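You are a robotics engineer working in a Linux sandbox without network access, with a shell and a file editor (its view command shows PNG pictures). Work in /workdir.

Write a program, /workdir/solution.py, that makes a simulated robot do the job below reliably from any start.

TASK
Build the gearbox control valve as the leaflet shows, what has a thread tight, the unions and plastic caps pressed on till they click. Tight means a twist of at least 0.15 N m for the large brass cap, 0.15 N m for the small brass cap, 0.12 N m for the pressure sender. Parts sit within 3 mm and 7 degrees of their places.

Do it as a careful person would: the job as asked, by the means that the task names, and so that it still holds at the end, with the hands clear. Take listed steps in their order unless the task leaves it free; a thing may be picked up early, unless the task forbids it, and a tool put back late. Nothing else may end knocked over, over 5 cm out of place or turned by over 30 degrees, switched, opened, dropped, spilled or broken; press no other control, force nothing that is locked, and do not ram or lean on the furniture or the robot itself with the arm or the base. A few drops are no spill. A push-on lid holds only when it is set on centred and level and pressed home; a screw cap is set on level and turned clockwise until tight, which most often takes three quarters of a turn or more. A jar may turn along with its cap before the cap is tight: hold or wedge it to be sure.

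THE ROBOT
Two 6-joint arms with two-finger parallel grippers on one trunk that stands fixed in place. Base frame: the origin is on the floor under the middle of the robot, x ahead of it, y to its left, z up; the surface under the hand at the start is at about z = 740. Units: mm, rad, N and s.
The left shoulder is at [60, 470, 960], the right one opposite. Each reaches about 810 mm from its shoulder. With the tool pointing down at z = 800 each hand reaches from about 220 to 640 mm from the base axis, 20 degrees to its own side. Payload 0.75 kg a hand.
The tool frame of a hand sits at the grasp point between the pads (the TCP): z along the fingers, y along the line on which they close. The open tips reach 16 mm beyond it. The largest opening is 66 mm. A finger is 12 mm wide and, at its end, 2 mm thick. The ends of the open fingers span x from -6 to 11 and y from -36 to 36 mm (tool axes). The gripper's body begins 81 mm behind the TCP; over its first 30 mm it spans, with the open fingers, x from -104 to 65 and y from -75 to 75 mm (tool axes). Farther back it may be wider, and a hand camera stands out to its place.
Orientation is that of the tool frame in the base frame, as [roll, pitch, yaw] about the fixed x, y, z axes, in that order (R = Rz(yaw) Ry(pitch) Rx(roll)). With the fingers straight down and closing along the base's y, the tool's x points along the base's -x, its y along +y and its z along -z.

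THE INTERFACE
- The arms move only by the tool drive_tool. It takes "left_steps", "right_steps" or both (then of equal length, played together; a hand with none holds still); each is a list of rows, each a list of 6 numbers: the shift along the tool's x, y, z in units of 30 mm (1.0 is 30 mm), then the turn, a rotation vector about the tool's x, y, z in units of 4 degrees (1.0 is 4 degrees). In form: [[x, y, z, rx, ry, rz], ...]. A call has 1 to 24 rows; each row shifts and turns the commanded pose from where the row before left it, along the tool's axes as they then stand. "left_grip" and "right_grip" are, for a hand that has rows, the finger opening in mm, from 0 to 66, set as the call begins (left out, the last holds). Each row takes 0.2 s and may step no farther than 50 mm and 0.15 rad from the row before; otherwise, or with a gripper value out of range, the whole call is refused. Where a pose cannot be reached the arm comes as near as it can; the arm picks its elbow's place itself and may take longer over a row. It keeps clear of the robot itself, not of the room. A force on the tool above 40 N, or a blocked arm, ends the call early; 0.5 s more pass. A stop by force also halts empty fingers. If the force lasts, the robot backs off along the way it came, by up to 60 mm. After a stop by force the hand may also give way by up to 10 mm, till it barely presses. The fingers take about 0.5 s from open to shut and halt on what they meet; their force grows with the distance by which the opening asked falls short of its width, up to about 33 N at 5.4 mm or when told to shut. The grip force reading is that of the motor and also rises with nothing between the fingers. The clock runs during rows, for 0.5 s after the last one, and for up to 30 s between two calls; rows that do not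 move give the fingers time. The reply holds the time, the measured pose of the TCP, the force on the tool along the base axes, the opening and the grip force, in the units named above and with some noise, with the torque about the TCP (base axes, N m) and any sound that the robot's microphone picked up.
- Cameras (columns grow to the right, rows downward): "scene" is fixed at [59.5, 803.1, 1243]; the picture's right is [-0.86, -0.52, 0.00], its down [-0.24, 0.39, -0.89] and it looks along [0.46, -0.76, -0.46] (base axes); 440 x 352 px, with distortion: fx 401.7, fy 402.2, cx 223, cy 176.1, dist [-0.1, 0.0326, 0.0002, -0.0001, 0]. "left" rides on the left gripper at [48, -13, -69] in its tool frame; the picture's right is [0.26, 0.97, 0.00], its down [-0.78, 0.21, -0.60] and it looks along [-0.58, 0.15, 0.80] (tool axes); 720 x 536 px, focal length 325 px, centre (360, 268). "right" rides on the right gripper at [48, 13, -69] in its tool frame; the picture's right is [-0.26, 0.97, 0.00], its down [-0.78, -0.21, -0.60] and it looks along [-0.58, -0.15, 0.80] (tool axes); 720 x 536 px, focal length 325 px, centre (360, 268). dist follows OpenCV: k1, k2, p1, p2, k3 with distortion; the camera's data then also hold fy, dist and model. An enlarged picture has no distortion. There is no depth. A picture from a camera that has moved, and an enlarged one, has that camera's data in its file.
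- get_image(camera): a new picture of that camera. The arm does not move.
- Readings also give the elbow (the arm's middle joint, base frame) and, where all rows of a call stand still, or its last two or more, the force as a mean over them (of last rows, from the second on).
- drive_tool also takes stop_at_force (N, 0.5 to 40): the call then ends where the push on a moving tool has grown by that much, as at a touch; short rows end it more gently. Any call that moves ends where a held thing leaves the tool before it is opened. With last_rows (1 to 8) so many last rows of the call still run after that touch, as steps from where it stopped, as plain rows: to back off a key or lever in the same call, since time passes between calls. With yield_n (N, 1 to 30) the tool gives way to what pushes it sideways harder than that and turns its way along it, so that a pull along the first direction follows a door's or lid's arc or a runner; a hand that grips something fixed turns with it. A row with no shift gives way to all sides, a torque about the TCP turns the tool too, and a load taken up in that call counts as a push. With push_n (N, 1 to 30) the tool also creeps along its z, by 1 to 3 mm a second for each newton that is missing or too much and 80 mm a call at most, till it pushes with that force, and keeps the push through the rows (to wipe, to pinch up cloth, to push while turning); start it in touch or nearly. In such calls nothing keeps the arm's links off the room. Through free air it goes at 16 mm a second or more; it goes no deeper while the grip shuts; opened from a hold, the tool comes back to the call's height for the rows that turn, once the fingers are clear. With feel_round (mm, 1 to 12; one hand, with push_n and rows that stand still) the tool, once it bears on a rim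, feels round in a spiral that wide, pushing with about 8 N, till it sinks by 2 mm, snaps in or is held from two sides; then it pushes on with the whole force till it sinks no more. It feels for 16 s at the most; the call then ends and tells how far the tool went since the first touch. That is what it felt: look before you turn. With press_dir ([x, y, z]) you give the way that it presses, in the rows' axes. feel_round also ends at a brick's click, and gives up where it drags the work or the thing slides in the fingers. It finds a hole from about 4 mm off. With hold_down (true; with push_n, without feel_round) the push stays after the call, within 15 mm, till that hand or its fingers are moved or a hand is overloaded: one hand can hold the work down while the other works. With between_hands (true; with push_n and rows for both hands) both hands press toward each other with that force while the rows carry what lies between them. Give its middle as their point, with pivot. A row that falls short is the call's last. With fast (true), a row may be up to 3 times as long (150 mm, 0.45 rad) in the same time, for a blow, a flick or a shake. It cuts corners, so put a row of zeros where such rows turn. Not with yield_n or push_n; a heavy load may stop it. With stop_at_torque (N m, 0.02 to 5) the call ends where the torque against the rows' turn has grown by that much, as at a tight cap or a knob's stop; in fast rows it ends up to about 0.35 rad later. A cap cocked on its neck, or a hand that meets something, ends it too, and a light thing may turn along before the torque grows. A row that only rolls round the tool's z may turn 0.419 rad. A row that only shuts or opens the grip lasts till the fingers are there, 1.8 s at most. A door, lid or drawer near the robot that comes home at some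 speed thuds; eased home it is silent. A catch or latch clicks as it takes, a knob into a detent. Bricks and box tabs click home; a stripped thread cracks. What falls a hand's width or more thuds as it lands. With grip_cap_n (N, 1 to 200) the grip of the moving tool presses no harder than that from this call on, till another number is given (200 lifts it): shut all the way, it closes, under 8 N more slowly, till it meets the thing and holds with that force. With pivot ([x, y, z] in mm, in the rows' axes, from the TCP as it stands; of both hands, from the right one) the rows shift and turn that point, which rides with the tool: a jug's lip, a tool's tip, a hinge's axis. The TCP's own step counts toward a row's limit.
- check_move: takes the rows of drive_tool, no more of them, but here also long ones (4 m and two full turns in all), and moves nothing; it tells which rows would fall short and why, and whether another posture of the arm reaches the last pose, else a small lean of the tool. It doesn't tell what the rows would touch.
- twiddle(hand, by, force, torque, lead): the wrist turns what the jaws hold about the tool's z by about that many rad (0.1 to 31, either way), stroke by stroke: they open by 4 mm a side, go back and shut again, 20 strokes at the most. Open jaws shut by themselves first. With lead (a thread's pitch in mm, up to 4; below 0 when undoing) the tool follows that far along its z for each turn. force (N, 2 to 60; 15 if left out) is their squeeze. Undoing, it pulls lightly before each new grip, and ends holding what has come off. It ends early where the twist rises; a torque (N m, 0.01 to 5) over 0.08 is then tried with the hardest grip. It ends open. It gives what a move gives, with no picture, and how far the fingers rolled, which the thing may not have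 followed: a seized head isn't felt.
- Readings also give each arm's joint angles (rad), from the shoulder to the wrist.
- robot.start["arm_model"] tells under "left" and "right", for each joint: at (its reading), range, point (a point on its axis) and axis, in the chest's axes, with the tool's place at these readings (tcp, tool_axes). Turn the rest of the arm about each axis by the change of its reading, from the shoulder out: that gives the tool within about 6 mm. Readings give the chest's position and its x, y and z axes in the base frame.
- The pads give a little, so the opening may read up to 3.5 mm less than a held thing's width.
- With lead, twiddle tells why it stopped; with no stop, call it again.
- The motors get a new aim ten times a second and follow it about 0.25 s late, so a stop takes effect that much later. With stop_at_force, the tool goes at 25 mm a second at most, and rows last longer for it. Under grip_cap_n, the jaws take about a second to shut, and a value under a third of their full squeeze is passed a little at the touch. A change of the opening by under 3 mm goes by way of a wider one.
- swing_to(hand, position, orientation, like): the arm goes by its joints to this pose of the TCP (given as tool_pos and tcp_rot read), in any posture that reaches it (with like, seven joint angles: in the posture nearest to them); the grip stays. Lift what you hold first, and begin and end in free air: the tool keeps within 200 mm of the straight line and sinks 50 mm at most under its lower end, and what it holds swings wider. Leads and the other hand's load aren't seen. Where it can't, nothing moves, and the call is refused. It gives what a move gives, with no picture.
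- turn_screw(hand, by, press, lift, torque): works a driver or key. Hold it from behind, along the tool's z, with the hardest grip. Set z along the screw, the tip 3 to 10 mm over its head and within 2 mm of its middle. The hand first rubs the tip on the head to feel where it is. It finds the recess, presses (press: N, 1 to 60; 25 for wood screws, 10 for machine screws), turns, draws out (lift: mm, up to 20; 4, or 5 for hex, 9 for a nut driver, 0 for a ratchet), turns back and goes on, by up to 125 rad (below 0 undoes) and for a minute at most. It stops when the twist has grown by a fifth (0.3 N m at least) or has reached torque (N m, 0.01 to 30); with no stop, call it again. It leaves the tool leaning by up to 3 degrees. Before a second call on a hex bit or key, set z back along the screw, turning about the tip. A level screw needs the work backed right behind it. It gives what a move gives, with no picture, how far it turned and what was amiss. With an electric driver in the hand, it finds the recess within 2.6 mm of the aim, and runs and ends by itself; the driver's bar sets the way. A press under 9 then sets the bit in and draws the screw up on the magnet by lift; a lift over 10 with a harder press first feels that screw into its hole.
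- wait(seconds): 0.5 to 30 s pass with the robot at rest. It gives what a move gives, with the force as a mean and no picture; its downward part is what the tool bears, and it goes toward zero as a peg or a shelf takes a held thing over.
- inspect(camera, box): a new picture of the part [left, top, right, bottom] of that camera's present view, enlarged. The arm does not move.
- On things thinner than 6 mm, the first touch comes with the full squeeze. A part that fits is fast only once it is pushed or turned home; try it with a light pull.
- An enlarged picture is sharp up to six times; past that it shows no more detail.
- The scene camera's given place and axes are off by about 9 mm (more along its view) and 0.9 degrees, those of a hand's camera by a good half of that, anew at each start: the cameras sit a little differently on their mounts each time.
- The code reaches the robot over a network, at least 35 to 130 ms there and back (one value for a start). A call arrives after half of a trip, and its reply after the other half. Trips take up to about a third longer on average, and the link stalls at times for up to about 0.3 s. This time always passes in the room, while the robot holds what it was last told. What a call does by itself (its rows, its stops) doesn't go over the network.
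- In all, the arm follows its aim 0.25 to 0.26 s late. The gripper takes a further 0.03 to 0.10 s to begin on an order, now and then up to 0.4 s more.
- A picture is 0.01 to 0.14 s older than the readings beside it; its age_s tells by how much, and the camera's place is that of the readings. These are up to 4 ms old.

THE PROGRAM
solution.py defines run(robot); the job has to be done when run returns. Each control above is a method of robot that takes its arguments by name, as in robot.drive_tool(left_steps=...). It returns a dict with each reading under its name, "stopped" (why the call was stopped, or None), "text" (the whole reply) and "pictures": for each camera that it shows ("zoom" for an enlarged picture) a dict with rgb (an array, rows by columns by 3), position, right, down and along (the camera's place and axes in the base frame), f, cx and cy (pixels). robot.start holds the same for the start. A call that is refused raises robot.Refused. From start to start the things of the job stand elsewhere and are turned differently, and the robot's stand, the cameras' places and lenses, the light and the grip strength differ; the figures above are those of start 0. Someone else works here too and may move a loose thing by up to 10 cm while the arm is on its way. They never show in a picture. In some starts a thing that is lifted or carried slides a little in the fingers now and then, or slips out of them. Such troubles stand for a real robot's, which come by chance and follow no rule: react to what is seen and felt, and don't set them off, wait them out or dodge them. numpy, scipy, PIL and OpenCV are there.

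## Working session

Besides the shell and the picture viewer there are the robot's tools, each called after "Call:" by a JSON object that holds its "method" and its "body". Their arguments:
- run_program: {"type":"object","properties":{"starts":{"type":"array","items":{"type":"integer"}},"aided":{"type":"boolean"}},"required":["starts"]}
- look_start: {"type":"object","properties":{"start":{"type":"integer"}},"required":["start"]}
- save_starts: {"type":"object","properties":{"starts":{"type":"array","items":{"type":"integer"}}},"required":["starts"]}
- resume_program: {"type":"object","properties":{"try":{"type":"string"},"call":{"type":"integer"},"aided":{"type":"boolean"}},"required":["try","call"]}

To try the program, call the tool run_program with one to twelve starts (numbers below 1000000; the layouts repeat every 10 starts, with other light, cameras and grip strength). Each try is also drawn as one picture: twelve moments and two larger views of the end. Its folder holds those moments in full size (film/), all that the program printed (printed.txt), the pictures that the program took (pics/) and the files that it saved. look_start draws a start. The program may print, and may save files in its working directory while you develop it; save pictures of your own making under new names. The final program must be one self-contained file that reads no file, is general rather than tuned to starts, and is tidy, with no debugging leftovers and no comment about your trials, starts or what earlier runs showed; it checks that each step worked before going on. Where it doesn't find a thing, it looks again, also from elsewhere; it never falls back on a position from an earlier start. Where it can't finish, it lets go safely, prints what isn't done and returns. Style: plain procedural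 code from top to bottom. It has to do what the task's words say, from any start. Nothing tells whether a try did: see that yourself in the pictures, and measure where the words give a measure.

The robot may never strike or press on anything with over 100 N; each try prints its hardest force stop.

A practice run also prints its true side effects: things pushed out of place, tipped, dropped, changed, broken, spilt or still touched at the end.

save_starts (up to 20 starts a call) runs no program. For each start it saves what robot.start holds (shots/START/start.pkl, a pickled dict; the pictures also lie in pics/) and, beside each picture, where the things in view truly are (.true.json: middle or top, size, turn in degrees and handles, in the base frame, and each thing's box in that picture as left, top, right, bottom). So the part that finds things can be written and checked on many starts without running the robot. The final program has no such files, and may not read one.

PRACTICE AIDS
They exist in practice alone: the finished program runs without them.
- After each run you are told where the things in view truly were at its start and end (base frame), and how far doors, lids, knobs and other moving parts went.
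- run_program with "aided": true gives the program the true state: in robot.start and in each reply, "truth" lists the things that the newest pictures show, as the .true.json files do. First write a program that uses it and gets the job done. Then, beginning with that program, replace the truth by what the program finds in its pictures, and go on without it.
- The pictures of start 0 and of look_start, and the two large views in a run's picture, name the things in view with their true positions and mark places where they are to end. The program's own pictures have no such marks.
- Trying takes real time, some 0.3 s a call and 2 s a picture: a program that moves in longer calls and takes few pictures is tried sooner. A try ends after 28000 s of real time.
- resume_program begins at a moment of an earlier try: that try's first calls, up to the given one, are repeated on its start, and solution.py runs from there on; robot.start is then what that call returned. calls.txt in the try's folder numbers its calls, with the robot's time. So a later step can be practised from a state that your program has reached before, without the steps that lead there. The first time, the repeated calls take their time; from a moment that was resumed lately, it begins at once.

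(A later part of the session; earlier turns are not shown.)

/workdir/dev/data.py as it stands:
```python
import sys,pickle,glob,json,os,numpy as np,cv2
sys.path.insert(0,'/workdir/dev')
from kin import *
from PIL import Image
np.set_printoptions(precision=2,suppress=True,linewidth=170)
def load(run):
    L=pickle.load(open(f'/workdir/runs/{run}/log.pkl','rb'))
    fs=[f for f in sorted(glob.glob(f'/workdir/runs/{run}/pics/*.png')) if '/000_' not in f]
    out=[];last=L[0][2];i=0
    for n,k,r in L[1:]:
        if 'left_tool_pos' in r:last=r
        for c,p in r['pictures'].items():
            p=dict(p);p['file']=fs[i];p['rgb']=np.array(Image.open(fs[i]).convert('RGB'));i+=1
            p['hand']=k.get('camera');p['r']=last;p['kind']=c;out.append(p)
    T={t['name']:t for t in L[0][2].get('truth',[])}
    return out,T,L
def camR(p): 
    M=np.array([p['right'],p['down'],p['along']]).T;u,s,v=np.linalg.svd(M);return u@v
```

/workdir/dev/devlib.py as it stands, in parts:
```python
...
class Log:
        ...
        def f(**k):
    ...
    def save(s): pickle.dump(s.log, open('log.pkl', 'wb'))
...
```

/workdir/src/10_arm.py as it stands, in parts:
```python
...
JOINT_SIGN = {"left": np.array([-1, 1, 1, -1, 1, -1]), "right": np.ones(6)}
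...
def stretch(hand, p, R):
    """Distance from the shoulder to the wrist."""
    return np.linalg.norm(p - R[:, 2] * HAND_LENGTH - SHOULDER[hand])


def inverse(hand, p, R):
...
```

```bash
cd /workdir && for s in 0 8; do echo START $s; grep -v -e CHECKPOINT -e 'seen' -e 'right plan' -e stood runs/020_start$s/dev.txt | sed -e 's/truth [a-z ]* c \[[^]]*\]//' -e 's/ F \[.*T \[[^]]*\]//' | awk '{ if ($1=="turn") {for(i=1;i<=NF;i++) if($i=="Tz") printf "%s:%s ", $2, $(i+1)} else print $0}' | cut -c1-420 | awk '/== ball/{b=1} {n++; if(!(/enter from/ || /in hand/ || /stroke/) || c[$1]++<14) print}' ; done
```

```text
START 0
== piston 46 109.9
  left plan 0 8 -17 -35
  shut t 121.3 p [-0.35 -0.11 -1.11] [0.31 0.32 0.03] w 18.4 33.1 
  in hand [-0.02  0.16  0.06  0.14  0.09  0.  ] 0.89  inblock [-21.7  34.6] z [822.0, 844.0] yaw -118.0 tilt 0
  enter from [ 0.68  0.61 -0.75] to [ 0.03 -0.24 -4.37]
  left 0.5339132786903065
  done  inblock [-26.6  21.9] z [759.0, 781.0] yaw -114.0 tilt 0
== ball 78 145.9
  left plan 0 8 -20 -40
  shut t 158.2 p [-0.47  0.57 -2.  ] [0.13 0.18 0.05] w 12.9 33.4 
  in hand [ 0.07  0.01 -0.79 -0.    0.   -0.  ] 1.0  inblock [34.8 36.2] z [818.0, 832.0] yaw -121.0 tilt 0
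  enter from [-0.13  0.59  1.74] to [0.49 0.5  1.61]
  in hand [ 0.03  0.23 -0.31 -0.01  0.   -0.  ] 0.96  inblock [33.1 34.8] z [821.0, 835.0] yaw -120.0 tilt 1
  enter from [-0.09 -0.17  1.61] to [ 0.11 -0.11  1.55]
  in hand [-0.    0.12 -0.14 -0.   -0.    0.  ] 0.92  inblock [33.1 34.8] z [823.0, 837.0] yaw -121.0 tilt 0
  enter from [1.14 0.13 1.51] to [ 1.52 -0.19  1.4 ]
  in hand [ 0.02  0.05 -0.08 -0.    0.   -0.  ] 1.0  inblock [34.1 35. ] z [822.0, 837.0] yaw -120.0 tilt 1
  enter from [-0.36  1.74  1.49] to [-0.17  1.76  1.54]
  in hand [ 0.01  0.07 -0.09 -0.    0.    0.  ] 1.0  inblock [32.9 35.7] z [823.0, 837.0] yaw -120.0 tilt 0
  enter from [ 0.03 -1.74  1.59] to [-0.13 -0.93  1.22]
  in hand [-0.02 -0.02  0.03  0.   -0.   -0.  ] 0.96  inblock [34.4 34.1] z [822.0, 837.0] yaw -120.0 tilt 0
  enter from [-2.12 -0.02  1.38] to [-1.92 -0.14  1.26]
  in hand [ 0.02 -0.05  0.05  0.    0.   -0.  ] 1.0  inblock [34.1 35. ] z [823.0, 837.0] yaw -120.0 tilt 1
  enter from [ 2.41 -0.28  1.68] to [ 2.24 -0.34  1.49]
  in hand [ 0.01  0.01 -0.   -0.    0.   -0.  ] 1.0  inblock [33.4 33.8] z [821.0, 836.0] yaw -120.0 tilt 0
  enter from [1.17 2.76 1.5 ] to [1.17 4.09 0.09]
  in hand [ 0.02  0.03 -0.05 -0.    0.   -0.  ] 1.0  inblock [33.8 36. ] z [822.0, 837.0] yaw -121.0 tilt 1
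  enter from [ 0.92 -2.71  1.35] to [ 1.21 -4.07  0.44]
TROUBLE the ball does not go in
== yellow spring 261 334.5
  left plan 0 8 -10 -35
  shut t 346.0 p [-1.8   0.45  0.17] [-0.01  0.27 -0.16] w 17.7 33.2 
  in hand [-0.02  0.61 -0.33  0.06  0.37 -0.  ] 0.69  inblock [-23.6  34. ] z [821.0, 855.0] yaw -130.0 tilt 1
  enter from [-0.49  0.22 -1.14] to [-0.27 -0.42 -4.17]
  left -0.19937862032759313
  done  inblock [-26.6  21.9] z [781.0, 815.0] yaw -130.0 tilt 0
== green spring 300 378.5
  left plan 0 8 -18 -40
  shut t 390.3 p [-0.43  0.18 -0.65] [ 0.18  0.04 -0.19] w 11.9 32.4 
  in hand [-0.09 -0.33  0.2  -0.46  0.21  0.  ] 0.47  inblock [32.  31.3] z [820.0, 855.0] yaw -122.0 tilt 0
  enter from [ 0.05  0.32 -0.86] to [ 0.79 -0.15 -1.97]
  in hand [-0.05 -0.43  0.14 -0.54  0.07  0.  ] 0.5  inblock [32.7 32.6] z [824.0, 858.0] yaw -122.0 tilt 0
  enter from [-0.13  0.34 -0.17] to [ 1.22 -0.54 -3.33]
  left 1.0180270983718174
  done  inblock [28. 23.] z [767.0, 801.0] yaw -120.0 tilt 0
== large brass cap 369 454.1
  shut t 472.2 p [-0.1  -0.21  0.11] [-0.03  0.25  0.05] w 31.5 33.2 
  in hand 0.6313131313131313  inblock [ 200.  -120.3] z [759.0, 785.0] yaw -63.0 tilt 1
  left plan 0 8 -60 -35
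  shut t 510.0 p [ 1.13 -2.23 -0.78] [-0.67 -0.35  0.04] w 31.8 33.4 
  enter from [ 0.3  -0.39 11.35] to [ 0.35  0.62 -1.63]
  seated  inblock [-26.6  21.9] z [801.0, 826.0] yaw -6.0 tilt 0
   pull [-0.51  0.1  -1.48] tilt [-0.  -0.2] yaw -59.2 Fz -8.8 Tz -0.04 31.8 [ 1. 39.  2. -1.  3.  2.]
   back [-0.31 -0.01 -1.69] tilt [-0.1 -0.2] yaw -59.5 Fz 3.7 Tz 0.04 31.8 [ -2. -10.  -2.   4.  -1. -12.]
   stroke 0 802.1 801.9  inblock [-26.6  21.9] z [801.0, 826.0] yaw -66.0 tilt 0
   pull [-0.11  0.58 -1.95] tilt [-0.1 -0. ] yaw -59.7 Fz -2.0 Tz -0.08 31.6 [ 0. 38.  5.  2. -1. -1.]
   back [-0.1   0.44 -2.23] tilt [-0.1 -0. ] yaw -59.6 Fz 7.9 Tz -0.04 31.6 [ -0. -10.  -2.   1.  -2.  -7.]
   stroke 1 801.6 801.7  inblock [-26.6  21.9] z [801.0, 826.0] yaw -126.0 tilt 0
   stroke 2 801.4 801.4  inblock [-26.6  21.9] z [800.0, 825.0] yaw 175.0 tilt 0
   stroke 3 800.9 801.2  inblock [-26.6  21.9] z [800.0, 825.0] yaw 115.0 tilt 0
   stroke 6 800.4 800.4  inblock [-26.6  21.9] z [799.0, 824.0] yaw -65.0 tilt 0
   stroke 9 799.5 799.7  inblock [-26.6  21.9] z [799.0, 824.0] yaw 115.0 tilt 0
   stroke 12 798.8 798.9  inblock [-26.6  21.9] z [798.0, 823.0] yaw -64.0 tilt 0
   stroke 15 798.1 798.2  inblock [-26.6  21.9] z [797.0, 822.0] yaw 116.0 tilt 0
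   stroke 18 797.2 797.4  inblock [-26.6  21.9] z [796.0, 821.0] yaw -65.0 tilt 0
   stroke 21 796.5 796.7  inblock [-26.6  21.9] z [796.0, 821.0] yaw 115.0 tilt 0
1428:0.2 1434:0.27 1435:0.29 1437:0.28 1438:0.32 1440:0.3 1446:0.49 1447:0.69 1449:0.7 1450:0.76 1452:0.72 1453:0.69 1455:0.74 1456:0.73 1458:0.76 1459:0.7 1461:0.68 1462:0.77 1464:0.75 1465:0.77 1467:0.73 1468:0.73 1470:0.79 1471:0.66 1473:0.63 1474:0.2 1476:0.27 1477:0.23 1479:0.24 1480:0.31 1482:0.41 1483:0.38 1485:0.39 1486:0.45 1488:0.36 1489:0.39 1491:0.42 1492:0.44 1494:0.55 1495:0.68 1497:0.58 1498:0.67 1500:
== small brass cap 828 957.7
  shut t 975.0 p [-0.85 -1.15 -0.47] [-0.32  0.4  -0.17] w 24.7 32.6 
  left plan 0 8 -60 -40
  shut t 1010.5 p [-0.54  0.09 -1.87] [ 0.14 -0.03  0.17] w 24.6 32.4 
  seated  inblock [28.1 23.5] z [801.0, 826.0] yaw -11.0 tilt 0
   pull [ 0.18  0.07 -1.79] tilt [-0.1  0.1] yaw -59.8 Fz -2.6 Tz -0.05 24.5 [ 1. 39.  4. -0.  0.  4.]
   back [ 0.18 -0.1  -1.96] tilt [-0.2  0. ] yaw -59.8 Fz 2.9 Tz -0.01 24.5 [ -1. -10.  -3.  -0.  -2.  -4.]
   stroke 0 802.0 801.8  inblock [28.1 23.5] z [801.0, 826.0] yaw -71.0 tilt 0
   pull [ 0.17  0.17 -2.54] tilt [-0.1  0.1] yaw -59.9 Fz -11.5 Tz 0.05 24.5 [ 0. 41.  0.  2.  4. -0.]
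   back [ 0.31  0.05 -2.71] tilt [-0.1  0.1] yaw -59.9 Fz 2.2 Tz 0.03 24.5 [-0. -8. -4. -2. -2. -2.]
   stroke 1 801.2 801.6  inblock [28.1 23.5] z [801.0, 826.0] yaw -131.0 tilt 0
   stroke 2 801.3 801.3  inblock [28.1 23.5] z [800.0, 825.0] yaw 170.0 tilt 0
   stroke 3 801.0 801.1  inblock [28.1 23.5] z [800.0, 825.0] yaw 110.0 tilt 0
1428:0.19 1434:0.25 1435:0.28 1437:0.31 1438:0.26 1440:0.29 1446:0.59 1447:0.72   done  inblock [28.1 23.5] z [795.0, 820.0] yaw -11.0 tilt 0
START 8
== piston 46 115.4
  left plan 0 22 -18 -34
  shut t 126.5 p [ 1.11 -0.11 -0.96] [-0.02  0.15  0.07] w 18.3 32.7 
  in hand [-0.03  1.5  -0.53  0.14 -0.13 -0.  ] 0.85  inblock [-19.  35.] z [821.0, 843.0] yaw -107.0 tilt 1
  enter from [-0.13  0.36 -0.33] to [ 0.68  0.52 -1.53]
  in hand [ 0.03  0.13 -0.05  0.2  -0.07  0.  ] 0.89  inblock [-22.   34.4] z [823.0, 846.0] yaw -107.0 tilt 1
  enter from [-0.36  0.19 -0.65] to [ 1.11  0.81 -2.71]
  left 0.6507045247790302
  done  inblock [-25.8  22.5] z [759.0, 781.0] yaw -107.0 tilt 0
== ball 99 171.9
  left plan 0 28 -53 -38
  shut t 184.7 p [-0.    0.86 -1.08] [ 0.01 -0.02 -0.5 ] w 12.9 32.7 
  in hand [ 0.52  0.97 -0.27 -0.04  0.02 -0.  ] 1.0  inblock [32.1 33.8] z [814.0, 828.0] yaw -76.0 tilt 1
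  enter from [ 0.29 -0.45  1.97] to [ 0.31 -0.6   1.99]
  in hand [ 0.4   0.47 -0.36 -0.02  0.02 -0.  ] 1.0  inblock [33.9 35.1] z [821.0, 835.0] yaw -76.0 tilt 0
  enter from [-0.32  0.54  1.58] to [0.31 0.37 1.59]
  in hand [ 0.21  0.25 -0.21 -0.01  0.01  0.  ] 1.0  inblock [33.3 33. ] z [821.0, 835.0] yaw -76.0 tilt 0
  enter from [1.52 0.63 1.59] to [1.53 0.47 1.6 ]
  in hand [ 0.   -0.02 -0.02  0.    0.   -0.  ] 1.0  inblock [31.5 31.6] z [822.0, 836.0] yaw -76.0 tilt 0
  enter from [-0.28  1.39  1.41] to [1.07 0.83 1.36]
  in hand [ 0.03  0.01 -0.02 -0.    0.   -0.  ] 1.0  inblock [33.5 32. ] z [821.0, 836.0] yaw -76.0 tilt 0
  enter from [-0.07 -0.96  1.46] to [ 0.85 -1.    1.62]
  in hand [-0.05 -0.05  0.02  0.   -0.   -0.  ] 1.0  inblock [30.6 31.4] z [821.0, 835.0] yaw -76.0 tilt 0
  enter from [-2.2   0.65  0.9 ] to [-1.7   1.14  0.57]
  in hand [ 0.03  0.01 -0.01 -0.    0.    0.  ] 1.0  inblock [33.7 31. ] z [821.0, 835.0] yaw -76.0 tilt 0
  enter from [ 2.03 -0.37  1.41] to [ 2.31 -0.54  1.51]
  in hand [ 0.06  0.08 -0.06 -0.    0.   -0.  ] 1.0  inblock [33.3 33. ] z [822.0, 836.0] yaw -76.0 tilt 0
  enter from [0.63 2.54 1.67] to [0.81 2.37 1.57]
  in hand [ 0.01 -0.   -0.01  0.    0.    0.  ] 1.0  inblock [33.7 31. ] z [822.0, 836.0] yaw -76.0 tilt 0
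  enter from [ 0.66 -2.34  1.26] to [ 0.1  -1.82  1.33]
TROUBLE the ball does not go in
== yellow spring 295 366.3
  left plan 0 22 -32 -34
  shut t 378.2 p [ 0.17 -0.34 -0.23] [ 0.01 -0.1   0.37] w 17.7 33.1 
  in hand [ 0.63  1.62 -1.12  0.17 -0.09  0.01] 0.64  inblock [-22.2  35.4] z [826.0, 860.0] yaw -94.0 tilt 0
  enter from [-0.02 -0.03 -1.47] to [-0.18  0.02 -1.6 ]
  in hand [ 0.13  0.24 -0.23 -0.22 -0.28  0.  ] 0.67  inblock [-21.2  30.5] z [822.0, 857.0] yaw -94.0 tilt 1
  enter from [-0.92  0.35 -1.52] to [ 0.86 -0.06 -1.8 ]
  in hand [-0.   -0.17 -0.06 -0.48  0.12  0.01] 0.63  inblock [-22.   29.3] z [824.0, 858.0] yaw -94.0 tilt 1
  enter from [ 0.87  0.12 -1.16] to [ 1.81 -1.14 -1.77]
  left 15.762761244748503
  done  inblock [-26.7  22.3] z [781.0, 815.0] yaw -96.0 tilt 0
== green spring 377 451.9
  left plan 0 28 -50 -38
  shut t 463.7 p [ 0.78 -0.01 -1.25] [ 0.18 -0.34  0.37] w 12.0 32.7 
  left 15.585232894033652
  done  inblock [27.  23.6] z [767.0, 801.0] yaw -78.0 tilt 0
== large brass cap 448 526.6
  shut t 544.9 p [-0.7   0.44 -3.3 ] [0.04 0.32 0.19] w 31.7 32.4 
  left plan 0 24 -60 -34
  shut t 580.5 p [ 2.2  -3.16 -0.91] [-0.74 -0.52  0.01] w 31.8 32.8 
  seated  inblock [-25.8  22.5] z [801.0, 826.0] yaw -5.0 tilt 0
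   pull [-0.19  1.01 -2.2 ] tilt [-0.4 -0.3] yaw -59.4 Fz -9.8 Tz -0.1 31.7 [ 1. 46. -2.  5.  8.  4.]
   back [-0.06  0.92 -2.27] tilt [-0.5 -0.1] yaw -60.1 Fz 3.4 Tz 0.02 31.7 [ -0. -11.  -1.  -2.  -6.   2.]
   stroke 0 801.3 801.0  inblock [-25.8  22.5] z [801.0, 826.0] yaw -64.0 tilt 0
   pull [-0.21  0.76 -2.91] tilt [-0.4 -0.5] yaw -59.4 Fz -4.1 Tz -0.04 31.3 [ 1. 47. -3.  6.  8.  5.]
   back [-0.34  0.63 -2.75] tilt [-0.5 -0.3] yaw -59.6 Fz 2.0 Tz 0.09 31.3 [ -3. -15.   7.   4. -12.  -9.]
   stroke 1 800.8 800.8  inblock [-25.8  22.5] z [801.0, 826.0] yaw -124.0 tilt 0
   stroke 2 800.7 800.5  inblock [-25.8  22.5] z [800.0, 825.0] yaw 178.0 tilt 0
   stroke 3 800.4 800.3  inblock [-25.8  22.5] z [800.0, 825.0] yaw 118.0 tilt 0
   stroke 6 799.7 799.5  inblock [-26.7  22.3] z [799.0, 824.0] yaw -61.0 tilt 0
   stroke 9 799.3 798.8  inblock [-26.7  22.3] z [799.0, 824.0] yaw 119.0 tilt 0
   stroke 12 798.4 798.0  inblock [-26.7  22.3] z [798.0, 823.0] yaw -63.0 tilt 0
   stroke 15 797.3 797.3  inblock [-26.7  22.3] z [797.0, 822.0] yaw 119.0 tilt 0
   stroke 18 796.6 796.5  inblock [-26.7  22.3] z [796.0, 821.0] yaw -62.0 tilt 0
   stroke 21 795.7 795.8  inblock [-26.7  22.3] z [796.0, 821.0] yaw 119.0 tilt 0
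1428:0.18 1434:0.27 1435:0.3 1437:0.33 1438:0.32 1440:0.35 1446:0.69 1447:0.81 1449:0.88 1450:0.9 1452:0.98   done  inblock [-26.7  22.3] z [795.0, 820.0] yaw -5.0 tilt 0
== small brass cap 911 1017.9
  shut t 1036.4 p [ 0.07  0.86 -0.36] [ 0.12 -0.2   0.23] w 25.0 33.6 
  left plan 0 32 -121 -38
  shut t 1071.0 p [-0.69  0.55 -1.95] [ 0.21 -0.17  0.11] w 24.4 33.2 
  seated  inblock [28.  23.8] z [801.0, 826.0] yaw 54.0 tilt 0
   pull [-0.17  1.45 -2.33] tilt [-0.2 -0.7] yaw -60.4 Fz -9.3 Tz 0.06 24.4 [ 2. 47. -2.  5. 10.  9.]
   back [-0.01  1.46 -2.48] tilt [-0.2 -0.8] yaw -60.6 Fz 2.8 Tz 0.03 24.4 [ -0.  -5. -13.   0.   3.   6.]
   stroke 0 801.3 801.2  inblock [28.  23.8] z [801.0, 826.0] yaw -7.0 tilt 0
   pull [-0.1   1.2  -2.93] tilt [-0.4 -0.7] yaw -59.9 Fz -2.3 Tz -0.07 24.2 [ 0. 41. 12.  8. -4.  4.]
   back [-0.19  1.11 -2.72] tilt [-0.4 -0.6] yaw -60.0 Fz 5.0 Tz 0.07 24.2 [ -2. -12.  -1.   3.  -6.  -4.]
   stroke 1 801.1 800.9  inblock [28.  23.8] z [801.0, 826.0] yaw -67.0 tilt 0
   stroke 2 800.6 800.7  inblock [28.  23.8] z [800.0, 825.0] yaw -127.0 tilt 0
   stroke 3 800.7 800.4  inblock [28.  23.8] z [800.0, 825.0] yaw 173.0 tilt 0
1422:0.18 1428:0.21 1429:0.27 1431:0.26 1432:0.32 1434:0.3 1435:0.37 1437:0.3 1438:0.35 1440:0.35 1446:0.7   done  inblock [27.2 22.6] z [795.0, 820.0] yaw 53.0 tilt 0
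```

```bash
cd /workdir && awk '/== yellow spring/,/== large/' runs/020_start0/trace.txt | grep -v -e 'block seen' -e 'in hand' | sed -e 's/truth [a-z ]* c \[[^]]*\]//' | cut -c1-130 | head -80; python3 - <<'E'
import pickle
L=pickle.load(open('/workdir/runs/020_start0/log.pkl','rb'));last={}
for i,(n,k,r) in enumerate(L):
    for t in r.get('truth',[]):
        if t['name'] in ('oil strainer','valve parts board','black lever cap','valve block'):
            v=(t['centre'],t['yaw'],t['tilt'])
            if last.get(t['name'])!=v: print(i,t['name'],v); last[t['name']]=v
E
```

```text
== yellow spring 261 334.5
  left plan 0 8 -10 -35
  seen [ 0.92 -6.92 -0.27  0.07 -0.17 -0.72] 0.81  inblock [-258.9  -69.4] z [744.0, 778.0] yaw -105.0 tilt 0
    lower [-0.47 -0.43  4.  ] 2.3 0.2 [ -2. -11.  -3.   0.   1.   1.]
    lower [-2.08 -0.23  0.36] 2.0 -1.3 [-2. -8. -3.  1.  6. -0.]
  seen twice [ 0.04  0.13 -0.04  0.03 -0.05  1.46] 0.75
  shut t 346.0 p [-1.8   0.45  0.17] [-0.01  0.27 -0.16] F [-0.62, -0.35, 2.98] T [0.05, 0.15, -0.03] w 17.7 33.2 
    lift [-1.39 -0.41  0.22] -6.3
    lift [-1.88 -0.55  3.03] -7.0
    lift [-2.35 -0.1   6.04] -6.8
    lift [-1.25  0.12 10.73] -5.5
    lift [-1.67  1.74 15.53] -4.6
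    lift [-2.12  1.71 18.32] -4.8
    lower [2.32 1.32 2.42] -1.1 0.2 [  2.  39. -11.   1.   7.   2.]
    lower [0.17 1.02 1.13] -2.4 1.1 [ 3. 35. -7.  1.  5.  3.]
    lower [-0.89  0.22 -1.14] -2.4 0.7 [ 3. 37. -9.  1.  7.  2.]
    sink [ 0.29 -0.13  1.77] push 0.1 1.2 [ -1. -11.   4.   2.  -4.  -0.]
    sink [ 0.17 -0.19  1.49] push 0.1 2.1 [-1. -9.  0.  2.  1. -0.]
    sink [-0.27 -0.42 -0.17] push 1.5 1.1 [-1. -9. -2.  2.  1. -1.]
  enter from [-0.49  0.22 -1.14] to [-0.27 -0.42 -4.17]
    sink [-0.33 -0.37 11.27] push 0.1 2.1 [-1. -3. -6.  0.  8. -0.]
    sink [ 0.81 -0.45 10.86] push 0.1 1.9 [ -1. -10.  -0.   0.  -0.  -1.]
    sink [ 0.07 -0.74  8.21] push 1.5 0.8 [-1. -9. -2. -2. -1. -1.]
    sink [ 0.97 -0.8   7.65] push 1.5 2.2 [ -1. -13.  -2.  -2.  -3.  -1.]
    sink [-0.55 -0.51  4.38] push 2.9 2.6 [ -1. -11.  -4.  -0.  -0.  -1.]
    sink [-0.44 -0.36  1.72] push 2.7 3.0 [ -1. -11.  -5.  -0.   2.  -1.]
    sink [-0.33 -0.39 -0.2 ] push 2.7 2.1 [ -1. -11.  -4.  -0.   1.  -1.]
  left -0.19937862032759313
    lift [-0.35  0.46  1.46] -3.4
    lift [-1.51 -0.18  3.27] -4.1
    lift [-0.62 -0.17  8.31] -3.7
    lift [-0.74 -0.06 10.74] -5.3
    lift [-0.05 -0.44 14.74] -4.0
  done  inblock [-26.6  21.9] z [781.0, 815.0] yaw -130.0 tilt 0
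CHECKPOINT yellow_spring call 300 time 378.5
== green spring 300 378.5
  left plan 0 8 -18 -40
  seen [ 1.45 -7.09 -0.39  0.01 -0.02  2.64] 0.59  inblock [-192.5  -66.1] z [744.0, 778.0] yaw -102.0 tilt 0
    lower [ 0.14 -1.11  4.21] 2.2 0.2 [ -4. -10.  -5.   1.   2.  -1.]
    lower [-0.54 -0.51  1.44] 1.6 -0.4 [-4. -8. -5.  2.  4. -1.]
    lower [-0.04 -0.07  0.06] 2.0 0.4 [ -4. -10.  -5.   2.   3.  -0.]
  seen twice [ 0.11  0.01 -0.09  0.01  0.02  3.7 ] 0.45
  shut t 390.3 p [-0.43  0.18 -0.65] [ 0.18  0.04 -0.19] F [-2.57, 0.05, 2.8] T [-0.04, -0.18, -0.03] w 11.9 32.4 
    lift [-0.05 -0.14  0.25] -4.0
    lift [-0.89 -0.06  2.87] -5.3
    lift [-0.86 -0.16  7.89] -4.8
    lift [-1.49 -0.21 10.78] -6.4
    lift [-2.31 -0.04 15.08] -4.2
    lift [-2.34 -0.07 18.5 ] -4.7
    lower [2.65 0.59 2.67] -1.3 -0.1 [  1.  41. -11.   2.   6.  -1.]
    lower [0.43 0.35 1.13] -2.2 0.6 [ 1. 39. -8.  2.  6. -1.]
    lower [-0.35  0.32 -0.86] -0.8 0.6 [  1.  40. -11.   2.   5.  -1.]
    sink [ 0.04 -0.37  2.93] push 0.1 1.1 [  1. -10.  -0.  -3.   3.   1.]
    sink [0.04 0.13 2.68] push 1.5 2.6 [  1. -13.  -2.  -1.   2.   1.]
    sink [ 0.49 -0.12  2.22] push 2.9 3.6 [  0. -13.  -8.  -1.   2.   1.]
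    sink [ 0.68 -0.13  2.14] push 3.0 3.7 [  0. -15.  -6.  -1.  -1.   1.]
    sink [ 0.79 -0.15  2.03] push 3.0 5.1 [  0. -15.  -5.  -1.  -2.   1.]
  enter from [ 0.05  0.32 -0.86] to [ 0.79 -0.15 -1.97]
    lift [-0.87  0.18  1.99] -2.3
    lift [-1.35 -0.07  4.79] -3.6
    lower [3.34 0.67 3.88] -1.5 0.5 [ 4. 38. -9. -2.  4. -1.]
    lower [1.64 0.32 1.21] -2.1 -0.1 [  4.  41. -13.  -2.   6.   1.]
    lower [-0.53  0.34 -0.17] -0.6 0.7 [  4.  38. -10.  -1.   5.   1.]
    sink [0.14 0.11 3.62] push 0.1 1.5 [ -1. -11.   2.   2.   0.  -1.]
    sink [ 1.15 -0.04  2.01] push 1.5 1.8 [ -0. -11.   1.   1.  -8.  -1.]
    sink [ 1.2  -0.13  2.01] push 1.5 3.6 [ -0. -12.  -2.  -0.  -4.   0.]
    sink [ 1.16 -0.54  0.9 ] push 2.9 0.7 [ -1. -15.  -0.  -0. -10.   0.]
    sink [ 1.23 -0.54  0.76] push 2.9 1.1 [ -1. -12.  -6.  -0.  -5.   0.]
    sink [ 1.22 -0.54  0.67] push 3.0 0.9 [ -1. -13.  -4.  -0.  -7.   0.]
  enter from [-0.13  0.34 -0.17] to [ 1.22 -0.54 -3.33]
    sink [ 1.78 -0.17 13.9 ] push 0.1 1.9 [-0. -5. -7. -0.  1.  0.]
    sink [ 1.35 -0.36 12.67] push 1.5 2.7 [  0. -13.   2.  -2.  -9.   0.]
    sink [ 1.33 -0.36 12.49] push 1.5 2.3 [  0. -13.  -2.  -2.  -4.   0.]
    sink [ 1.14 -0.36 11.47] push 2.9 1.8 [  0. -15.  -3.  -2.  -6.   0.]
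    sink [ 1.06 -0.37 11.27] push 2.9 2.3 [  0. -16.  -4.  -2.  -4.   1.]
    sink [ 0.51 -0.61  9.11] push 3.0 1.8 [ -0. -13.  -4.  -2.  -4.   1.]
    sink [ 0.61 -0.54  8.59] push 3.0 1.7 [ -0. -15.  -6.  -2.  -1.   0.]
    sink [ 0.58 -0.54  8.32] push 3.0 2.2 [ -0. -16.  -4.  -2.  -2.   0.]
    sink [ 0.69 -0.55  7.84] push 3.0 2.1 [ -0. -16.  -4.  -2.  -3.   0.]
    sink [ 0.92 -0.58  6.79] push 3.0 2.2 [ -0. -14.  -4.  -2.  -4.   0.]
0 valve block ([495.0, 118.0, 774.0], -105.0, 0)
0 oil strainer ([438.0, 397.0, 772.0], -100.0, 0)
0 black lever cap ([568.0, 374.0, 766.0], -100.0, 0)
88 oil strainer ([438.0, 398.0, 773.0], -100.0, 0)
88 black lever cap ([568.0, 374.0, 767.0], -100.0, 0)
89 oil strainer ([420.0, 384.0, 766.0], -43.0, 90)
89 black lever cap ([559.0, 373.0, 766.0], -102.0, 0)
311 oil strainer ([419.0, 385.0, 766.0], -43.0, 90)
311 black lever cap ([558.0, 373.0, 766.0], -102.0, 0)
314 oil strainer ([419.0, 386.0, 766.0], -43.0, 90)
314 black lever cap ([557.0, 373.0, 766.0], -102.0, 0)
799 valve block ([495.0, 118.0, 775.0], -105.0, 0)
800 valve block ([495.0, 118.0, 774.0], -106.0, 0)
801 valve block ([494.0, 119.0, 775.0], -106.0, 0)
802 valve block ([493.0, 120.0, 774.0], -105.0, 0)
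803 valve block ([493.0, 120.0, 775.0], -105.0, 0)
804 valve block ([493.0, 120.0, 774.0], -105.0, 0)
809 valve block ([493.0, 121.0, 775.0], -105.0, 0)
810 valve block ([492.0, 121.0, 775.0], -104.0, 0)
811 valve block ([492.0, 122.0, 774.0], -104.0, 0)
812 valve block ([491.0, 123.0, 774.0], -104.0, 0)
820 valve block ([490.0, 123.0, 774.0], -104.0, 0)
```

```bash
cd /workdir && python3 - <<'E'
import pickle,glob
from PIL import Image
fs=sorted(glob.glob('runs/020_start0/pics/*zoom.png'),key=lambda f:int(f.split('/')[-1].split('_')[0]))+sorted(glob.glob('runs/020_start4/pics/*zoom.png'),key=lambda f:int(f.split('/')[-1].split('_')[0]))
print([f[-13:] for f in fs])
keep=[0,1,2,3,7,9,10,12,14,16,18,19,20,21,8]
W=Image.new('RGB',(5*380,3*380))
for k,i in enumerate(keep):
    im=Image.open(fs[i]).convert('RGB').rotate(180);w,h=im.size;im=im.crop(((w-h)//2,0,(w+h)//2,h)).resize((380,380),Image.LANCZOS).point(lambda v:255*(v/255)**.7)
    W.paste(im,(k%5*380,k//5*380))
W.save('m.png')
E
```

```text
['/079_zoom.png', '/114_zoom.png', '/315_zoom.png', '/357_zoom.png', '/426_zoom.png', '/458_zoom.png', '/899_zoom.png', '/928_zoom.png', '/082_zoom.png', '/111_zoom.png', '/831_zoom.png', '/873_zoom.png', '/899_zoom.png', '/965_zoom.png', '/992_zoom.png', '1067_zoom.png', '1095_zoom.png', '1156_zoom.png', '1183_zoom.png', '1250_zoom.png', '1305_zoom.png', '1350_zoom.png']
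```

View /workdir/m.png

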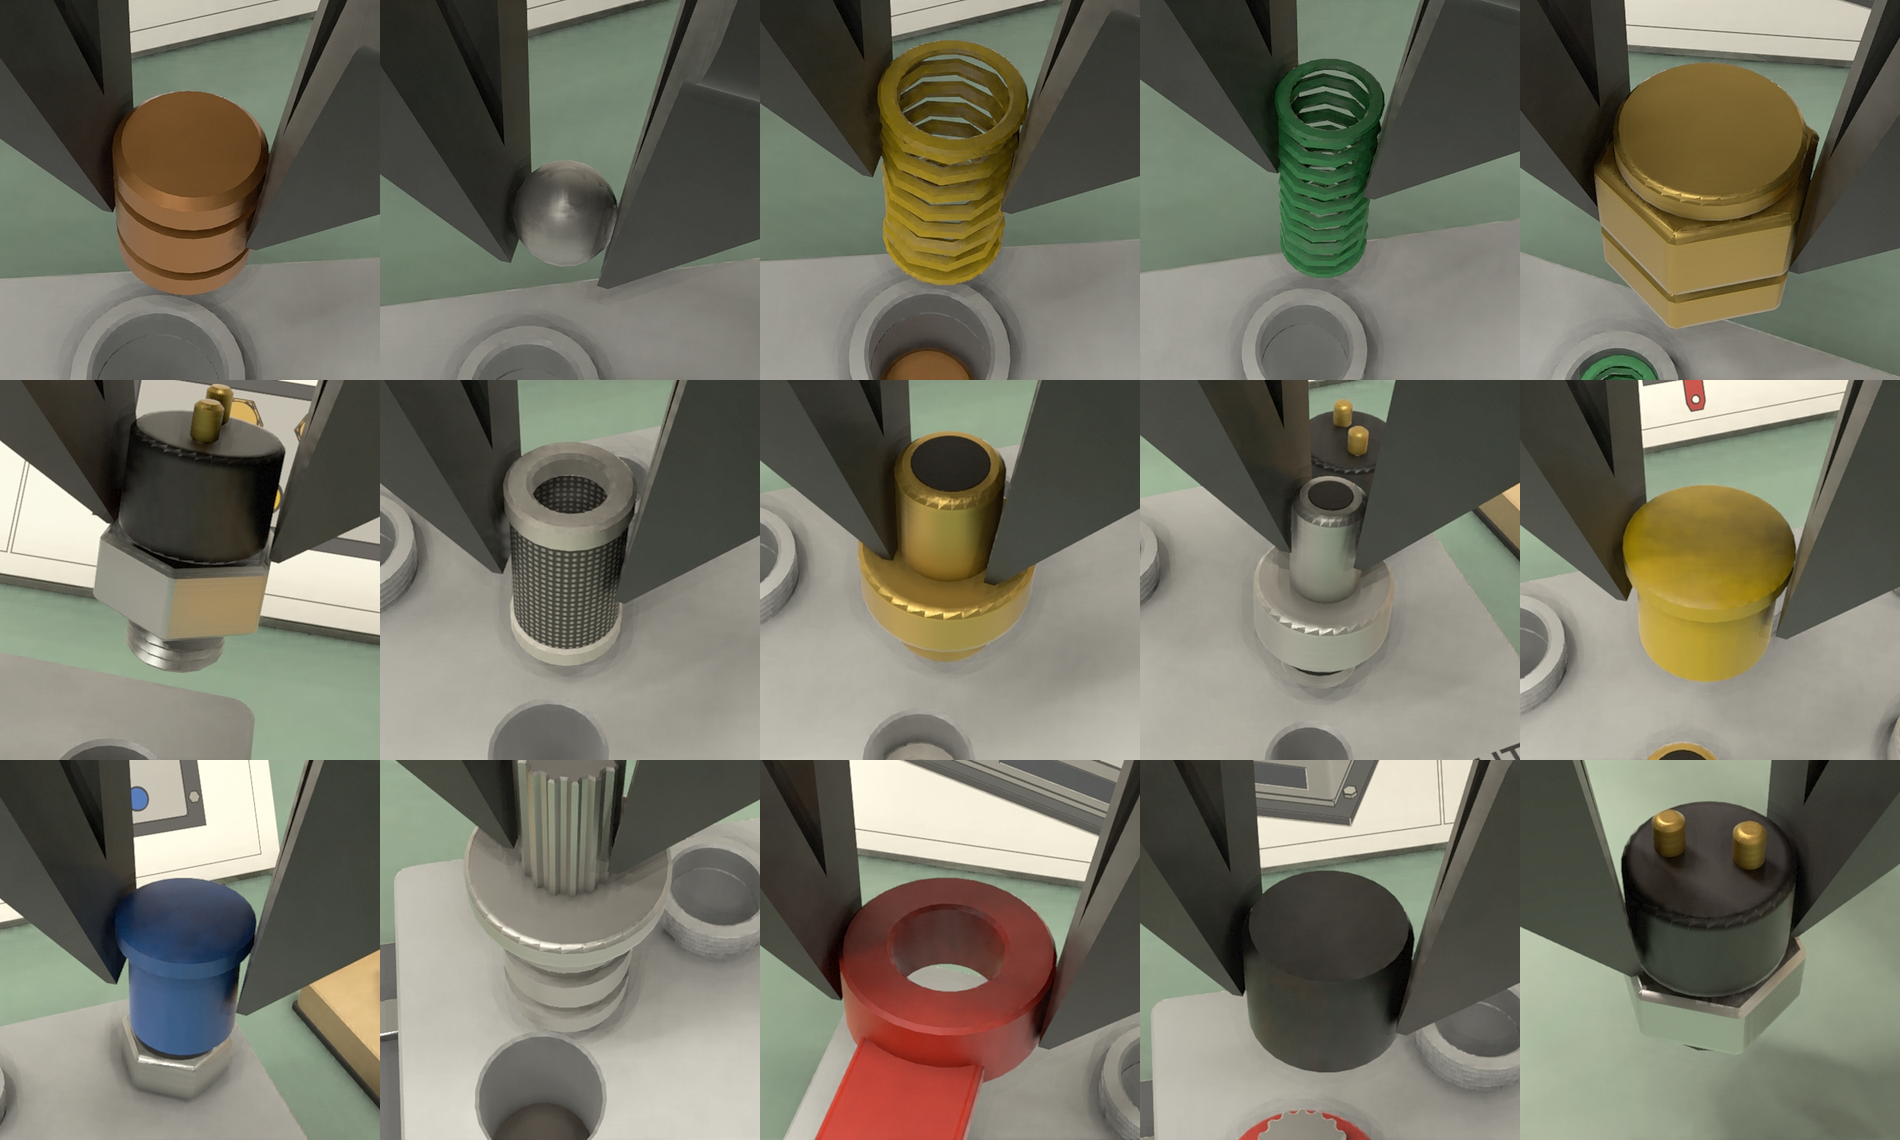

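```bash
cd /workdir && python3 - <<'E'
import pickle,numpy as np
np.set_printoptions(precision=1,suppress=True)
for run,rng in (('020_start5',range(1252,1264)),('020_start5',range(1350,1363)),('020_start4',range(1133,1141)),('020_start4',range(1158,1166)),('020_start4',range(1044,1063))):
    L=pickle.load(open(f'runs/{run}/log.pkl','rb'));print(run)
    for i in rng:
        n,k,r=L[i]
        if n=='drive_tool': print(i,r['left_tool_pos'],np.degrees(r['left_tcp_rot']),'F',r['left_wrist_force'],'T',r['left_wrist_torque'],r['left_width'],[l for l in r['text'].split('\n') if 'heard' in l],k.get('left_grip',''))
print(L[1047][2].keys())
E
```

```text
020_start5
1252 [475.1, 102.3, 830.8] [178.1   9.7 135.1] F [-7.3, 5.2, 1.7] T [-0.06, -0.11, 0.02] 21.0 [] 
1253 [475.4, 102.0, 830.5] [178.1   9.8 135.1] F [-8.3, 6.4, 6.2] T [0.07, 0.06, 0.02] 21.0 [] 
1254 [475.6, 101.8, 830.4] [178.1   9.8 135.1] F [-6.3, 5.8, 8.6] T [0.08, 0.05, 0.0] 21.0 [] 
1255 [475.5, 101.8, 830.3] [178.1   9.7 135.1] F [0.0, 0.5, 10.2] T [0.07, 0.21, 0.02] 21.0 [] 
1256 [475.1, 102.2, 829.3] [178.1   9.7 135.1] F [3.2, -1.5, 14.5] T [0.16, 0.29, 0.02] 21.0 ['heard: snap'] 
1257 [475.1, 102.2, 829.3] [178.1   9.7 135. ] F [-5.0, 4.9, 10.8] T [0.06, 0.07, 0.0] 21.0 [] 
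1258 [475.1, 102.1, 829.3] [178.1   9.7 135. ] F [-5.0, 3.9, 11.3] T [0.03, 0.12, 0.01] 21.0 [] 
1260 [475.6, 101.8, 829.3] [178.1   9.4 135.1] F [-9.9, 8.2, 5.6] T [-0.07, -0.04, 0.01] 21.0 ['heard: pop'] 
1261 [475.6, 101.7, 829.3] [178.1   9.3 135.1] F [-7.1, 7.6, 6.6] T [-0.16, -0.06, -0.01] 21.0 [] 
1262 [475.5, 101.8, 829.2] [178.1   9.1 135.1] F [-5.9, 6.6, 8.4] T [-0.2, -0.12, -0.01] 21.0 [] 
1263 [475.6, 101.8, 829.0] [178.1   8.8 135.1] F [-6.2, 6.1, 11.8] T [-0.15, -0.07, 0.05] 21.0 [] 
020_start5
1350 [483.4, 51.2, 829.5] [178.4   9.  132. ] F [-11.3, 10.4, 8.6] T [0.02, -0.03, 0.01] 16.5 [] 
1351 [483.5, 51.2, 829.4] [178.4   8.7 132. ] F [-11.2, 10.2, 8.1] T [-0.04, -0.04, 0.02] 16.5 [] 
1352 [483.5, 51.2, 829.4] [178.4   8.7 132. ] F [-11.7, 8.8, 8.6] T [-0.02, -0.06, 0.01] 16.5 [] 
1354 [483.5, 51.1, 829.6] [178.4   8.7 132. ] F [-6.8, 6.8, 7.2] T [0.07, 0.06, 0.05] 16.5 [] 
1355 [483.5, 51.1, 829.5] [178.4   8.7 132. ] F [-4.7, 4.0, 9.3] T [0.02, 0.04, 0.01] 16.5 [] 
1356 [483.0, 51.6, 828.6] [178.4   8.5 132. ] F [1.1, -1.1, 11.6] T [0.16, 0.21, 0.0] 16.5 ['heard: snap'] 
1357 [483.0, 51.6, 828.6] [178.4   8.5 132. ] F [-7.5, 5.9, 10.0] T [-0.09, -0.07, 0.0] 16.5 [] 
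1358 [483.1, 51.5, 828.5] [178.4   8.5 132. ] F [4.1, -3.9, 17.3] T [0.11, 0.19, -0.01] 16.5 [] 
1359 [483.0, 51.6, 828.4] [178.4   8.5 132. ] F [-7.6, 6.5, 14.3] T [-0.16, -0.11, -0.02] 16.5 [] 
1360 [483.0, 51.6, 828.3] [178.4   8.4 132. ] F [-7.0, 5.5, 13.6] T [-0.14, -0.1, -0.02] 16.5 ['heard: pop'] 
1362 [484.1, 50.3, 829.0] [178.2   8.4 131.9] F [-12.5, 11.7, 5.2] T [-0.09, 0.01, 0.0] 16.5 [] 
020_start4
1133 [538.8, 58.4, 830.3] [-175.4   14.1  143.9] F [-11.6, 10.2, 5.7] T [-0.11, -0.14, 0.02] 16.6 [] 
1134 [538.8, 58.4, 830.2] [-175.4   13.9  143.9] F [-10.2, 7.5, 7.2] T [-0.01, -0.18, -0.04] 16.6 [] 
1135 [538.8, 58.3, 830.2] [-175.4   13.9  143.9] F [-7.7, 6.3, 8.1] T [-0.04, -0.17, -0.01] 16.6 [] 
1136 [538.9, 58.3, 830.1] [-175.4   13.9  143.9] F [-7.5, 5.7, 8.9] T [-0.01, -0.17, -0.03] 16.6 [] 
1138 [538.9, 58.2, 830.4] [-175.4   13.7  143.8] F [-12.2, 10.0, 4.9] T [-0.06, -0.08, 0.05] 16.6 [] 
1139 [539.0, 58.1, 829.6] [-175.4   13.7  143.8] F [-10.2, 8.7, 5.6] T [-0.05, -0.18, 0.0] 16.6 ['heard: snap, pop'] 
1140 [539.1, 58.1, 829.4] [-175.4   13.7  143.8] F [5.1, -3.8, 14.7] T [0.23, 0.12, -0.04] 16.6 [] 
020_start4
1158 [538.5, 57.7, 828.5] [-175.3   12.2  143.6] F [-3.1, 1.4, 16.9] T [-0.02, -0.1, -0.03] 16.6 [] 
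1159 [538.3, 57.8, 828.2] [-175.3   11.9  143.5] F [-4.5, 3.0, 18.4] T [-0.01, -0.19, 0.03] 16.6 [] 
1160 [537.9, 57.8, 827.7] [-175.3   11.6  143.6] F [-6.5, 5.1, 18.4] T [-0.03, -0.31, 0.0] 16.6 [] 
1161 [536.7, 58.9, 823.1] [-175.3   11.   143.5] F [8.3, -6.6, 22.9] T [0.13, 0.06, -0.03] 14.3 ['heard: snap'] 
1163 [537.2, 58.2, 825.0] [-175.2   11.1  143.6] F [-10.9, 9.1, -1.7] T [-0.07, -0.13, 0.0] 14.2 ['heard: pop'] 
1164 [537.3, 58.1, 825.1] [-175.2   11.1  143.6] F [-0.9, 0.4, -0.2] T [0.12, 0.06, 0.0] 30.2 [] 30.0
1165 [539.7, 56.6, 833.5] [-175.1   11.7  143.5] F [10.2, -7.6, -0.9] T [0.09, 0.16, -0.01] 30.2 [] 
020_start4
1044 [541.9, 108.0, 835.7] [-175.3    6.4  146.9] F [-0.2, -0.7, 2.7] T [0.08, 0.17, -0.07] 20.7 [] 
1045 [541.9, 108.1, 832.1] [-175.2    6.1  147.2] F [-3.7, 2.6, 1.1] T [0.02, 0.05, -0.02] 20.7 [] 
1046 [542.4, 107.9, 831.6] [-175.3    6.   147.2] F [-12.1, 9.0, 3.2] T [-0.11, -0.09, 0.0] 20.7 [] 
1047 [542.5, 108.0, 830.1] [-175.3    6.   147.2] F [3.5, -1.9, 9.6] T [0.12, 0.15, -0.02] 20.7 ['heard: snap'] 
1048 [542.5, 108.0, 830.1] [-175.3    6.   147.2] F [-6.0, 5.4, 9.1] T [0.01, 0.0, -0.04] 20.7 [] 
1049 [542.5, 108.0, 830.1] [-175.3    5.9  147.3] F [2.3, -1.7, 11.4] T [0.13, 0.15, 0.01] 20.7 [] 
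1050 [542.4, 108.0, 830.0] [-175.3    5.6  147.1] F [-11.2, 8.4, 7.1] T [-0.07, -0.18, 0.01] 20.7 [] 
1051 [542.4, 108.0, 830.0] [-175.3    5.6  147.1] F [-11.0, 7.7, 7.0] T [-0.12, -0.18, -0.04] 20.7 [] 
1053 [542.4, 107.9, 830.1] [-175.3    5.4  147.1] F [-12.9, 9.6, 3.6] T [-0.13, -0.13, -0.04] 20.7 [] 
1054 [542.4, 107.9, 830.0] [-175.4    5.4  147.1] F [-3.4, 2.6, 9.0] T [0.11, 0.14, -0.03] 20.7 [] 
1055 [542.5, 107.9, 830.0] [-175.4    5.1  147. ] F [-11.4, 8.5, 8.8] T [-0.08, -0.18, 0.0] 20.7 [] 
1056 [542.5, 107.9, 829.9] [-175.4    4.9  147. ] F [-10.3, 8.0, 10.2] T [-0.06, -0.17, -0.01] 20.7 [] 
1057 [542.0, 108.2, 829.4] [-175.4    4.7  147. ] F [-8.3, 6.5, 12.3] T [-0.06, -0.21, 0.04] 20.7 [] 
1058 [541.9, 108.1, 829.3] [-175.4    4.7  147. ] F [1.6, -1.0, 16.2] T [0.18, 0.08, 0.01] 20.7 [] 
1059 [542.0, 108.3, 829.3] [-175.3    4.7  147. ] F [2.0, 0.0, 16.9] T [0.21, 0.16, -0.01] 20.7 [] 
1061 [542.9, 107.8, 829.0] [-175.3    4.8  147.1] F [4.5, -2.9, 11.2] T [0.15, 0.29, -0.01] 20.2 ['heard: pop'] 
1062 [542.8, 107.7, 829.1] [-175.4    4.7  147. ] F [-12.1, 8.9, 7.0] T [-0.09, -0.15, 0.01] 20.1 [] 
dict_keys(['stopped', 'text', 'time', 'left_tool_pos', 'left_tcp_rot', 'left_wrist_force', 'left_wrist_torque', 'left_width', 'left_grasp_force', 'left_joint angles', 'left_elbow', 'right_tool_pos', 'right_tcp_rot', 'right_wrist_force', 'right_wrist_torque', 'right_width', 'right_grasp_force', 'right_joint angles', 'right_elbow', "left joints allow a turn about the tool's z of", 'chest position', 'chest axes', 'heard', 'truth', 'pictures', '_arm'])
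```

```bash
cd /workdir && awk '/== pressure sender/,/seated/' runs/020_start5/trace.txt | awk '/left plan/{p=1} p' | sed -e 's/truth [a-z ]* c \[[^]]*\]//' | cut -c1-130 | tail -n +10 | head -70
```

```text
  block seen [ 2.15  1.2   1.13  0.06 -0.12  0.2 ] 0.52 51
    lower [ 0.26  0.73 -0.37] -0.2 0.7 [ 3. 43. -8. -1.  5.  3.]
    sink [0.47 0.6  3.34] push 0.1 1.5 [ 1. -8.  0. -0.  1.  1.]
    sink [0.7  0.64 3.22] push 1.5 7.0 [  1. -10.  -5.   4.   1.  -0.]
    sink [0.72 0.54 3.27] push 2.9 5.2 [  2.  -8. -19.   6.   8.   1.]
    sink [0.91 0.48 3.29] push 3.0 7.0 [  2. -15.  -6.   5.  -2.  -1.]
    sink [0.96 0.41 3.3 ] push 3.0 6.1 [  2. -16.  -5.   5.  -4.  -1.]
  enter from [ 0.66  0.73 -0.37] to [ 0.96  0.41 -0.7 ]
    lift [ 4.29 -0.6   8.1 ] -1.6
  in hand [ 0.   -0.01  0.08  0.   -0.26  0.17] 0.71  inblock [86.3 28.5] z [828.0, 865.0] yaw -13.0 tilt 1
  block seen [ 1.14  0.74  0.38  0.03 -0.14 -0.05] 0.88 92
    lower [ 8.14  1.04 10.4 ] -0.2 -6.7 [  2.  34.  15.  -2. -10.   1.]
    lower [ 5.32  0.55 -0.16] 1.5 -13.0 [ 2. 54.  1. -1. -7. -1.]
    sink [4.32 0.55 3.77] push 0.1 12.7 [  0.  -9.   4.   3. -18.   0.]
    sink [4.18 0.46 3.58] push 1.5 13.7 [ -1.  -5. -12.  10. -10.   1.]
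    sink [4.16 0.43 3.44] push 2.9 15.1 [ -1.  -6. -20.  13.  -7.  -0.]
    sink [4.   0.4  3.34] push 3.0 18.6 [ -1. -21.  10.  14. -26.   0.]
    sink [3.85 0.34 3.39] push 3.0 18.5 [ -1. -15.  -2.  14. -17.   1.]
  enter from [ 5.72  0.55 -0.16] to [ 3.85  0.34 -0.61]
    lift [-1.84  0.3   0.19] 2.5
    lift [-3.06  0.42  2.4 ] -1.3
    lift [ 1.23  0.21 17.46] -0.8
  in hand [ 0.34 -0.08  0.5   0.13 -0.44  0.53] 0.55  inblock [79.6 25.6] z [795.0, 832.0] yaw -13.0 tilt 1
  block seen [-0.81 -1.13  0.02 -0.04 -0.    0.17] 0.5 38
  block seen [-2.43 -1.49  0.3   0.14 -0.09 -0.2 ] 0.92 69
    lower [3.28 0.17 0.33] -0.1 -9.5 [-2. 50. -3. -1.  3.  5.]
    lower [1.52 0.37 0.19] 0.4 -5.4 [-1. 51. -8. -3.  4.  6.]
    lower [-1.21  0.69 -1.28] 0.6 -3.9 [ 0. 48. -2. -3.  4.  6.]
    sink [-0.58  0.87  2.33] push 0.1 9.3 [  0. -22.  27.   5. -14.  -6.]
    sink [-0.28  0.85  2.24] push 1.5 15.7 [  0. -15.   4.   7.  -2.  -5.]
    sink [-0.34  0.8   2.1 ] push 2.9 12.8 [  0. -14.  -5.  11.   2.  -5.]
    sink [-0.44  0.79  2.14] push 3.0 13.5 [  0. -14.  -6.  11.   3.  -5.]
    sink [-0.39  0.81  2.14] push 3.0 12.5 [  0. -15.  -5.  10.   1.  -5.]
  enter from [ 0.59  0.69 -1.28] to [ 1.01  0.81 -1.86]
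  seated  inblock [76.  22.1] z [793.0, 830.0] yaw -11.0 tilt 0
```

```bash
cd /workdir && cat > dev/raw.py <<'E'
import sys; sys.path.insert(0,'/workdir/dev')
from off import *
run=sys.argv[1]; h=sys.argv[4] if len(sys.argv)>4 else 'left'
L=pickle.load(open(f'/workdir/runs/{run}/log.pkl','rb'));np.set_printoptions(precision=1)
for i in range(int(sys.argv[2]),int(sys.argv[3])):
    n,k,r=L[i]
    if h+'_tool_pos' not in r: print(i,n);continue
    q=np.array(r[h+'_joint angles'])[[0,1,3,4,5,6]]*JOINT_SIGN[h];c=r['_arm'][h]['command'];qc=inverse(h,*c)
    print(i,r['time'],len(k.get(h+'_steps',[])),r[h+'_tool_pos'],'cmd',c[0],'q',(q*1000).round(),'lag',((q-qc)*1000).round(),'F',r[h+'_wrist_force'],r['heard'] or '',r['stopped'] or '', round(stretch(h,*c)))
E
grep -n -e "== pressure" -e "== strainer" runs/020_start5/dev.txt; python3 dev/raw.py 020_start5 96 128
```

```text
2:== pressure sender 46 106.7
495:== strainer 978 1015.3Traceback (most recent call last):
  File "/workdir/dev/raw.py", line 9, in <module>
    print(i,r['time'],len(k.get(h+'_steps',[])),r[h+'_tool_pos'],'cmd',c[0],'q',(q*1000).round(),'lag',((q-qc)*1000).round(),'F',r[h+'_wrist_force'],r['heard'] or '',r['stopped'] or '', round(stretch(h,*c)))
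                                                                                                                                                     ~^^^^^^^^^
KeyError: 'heard'
```

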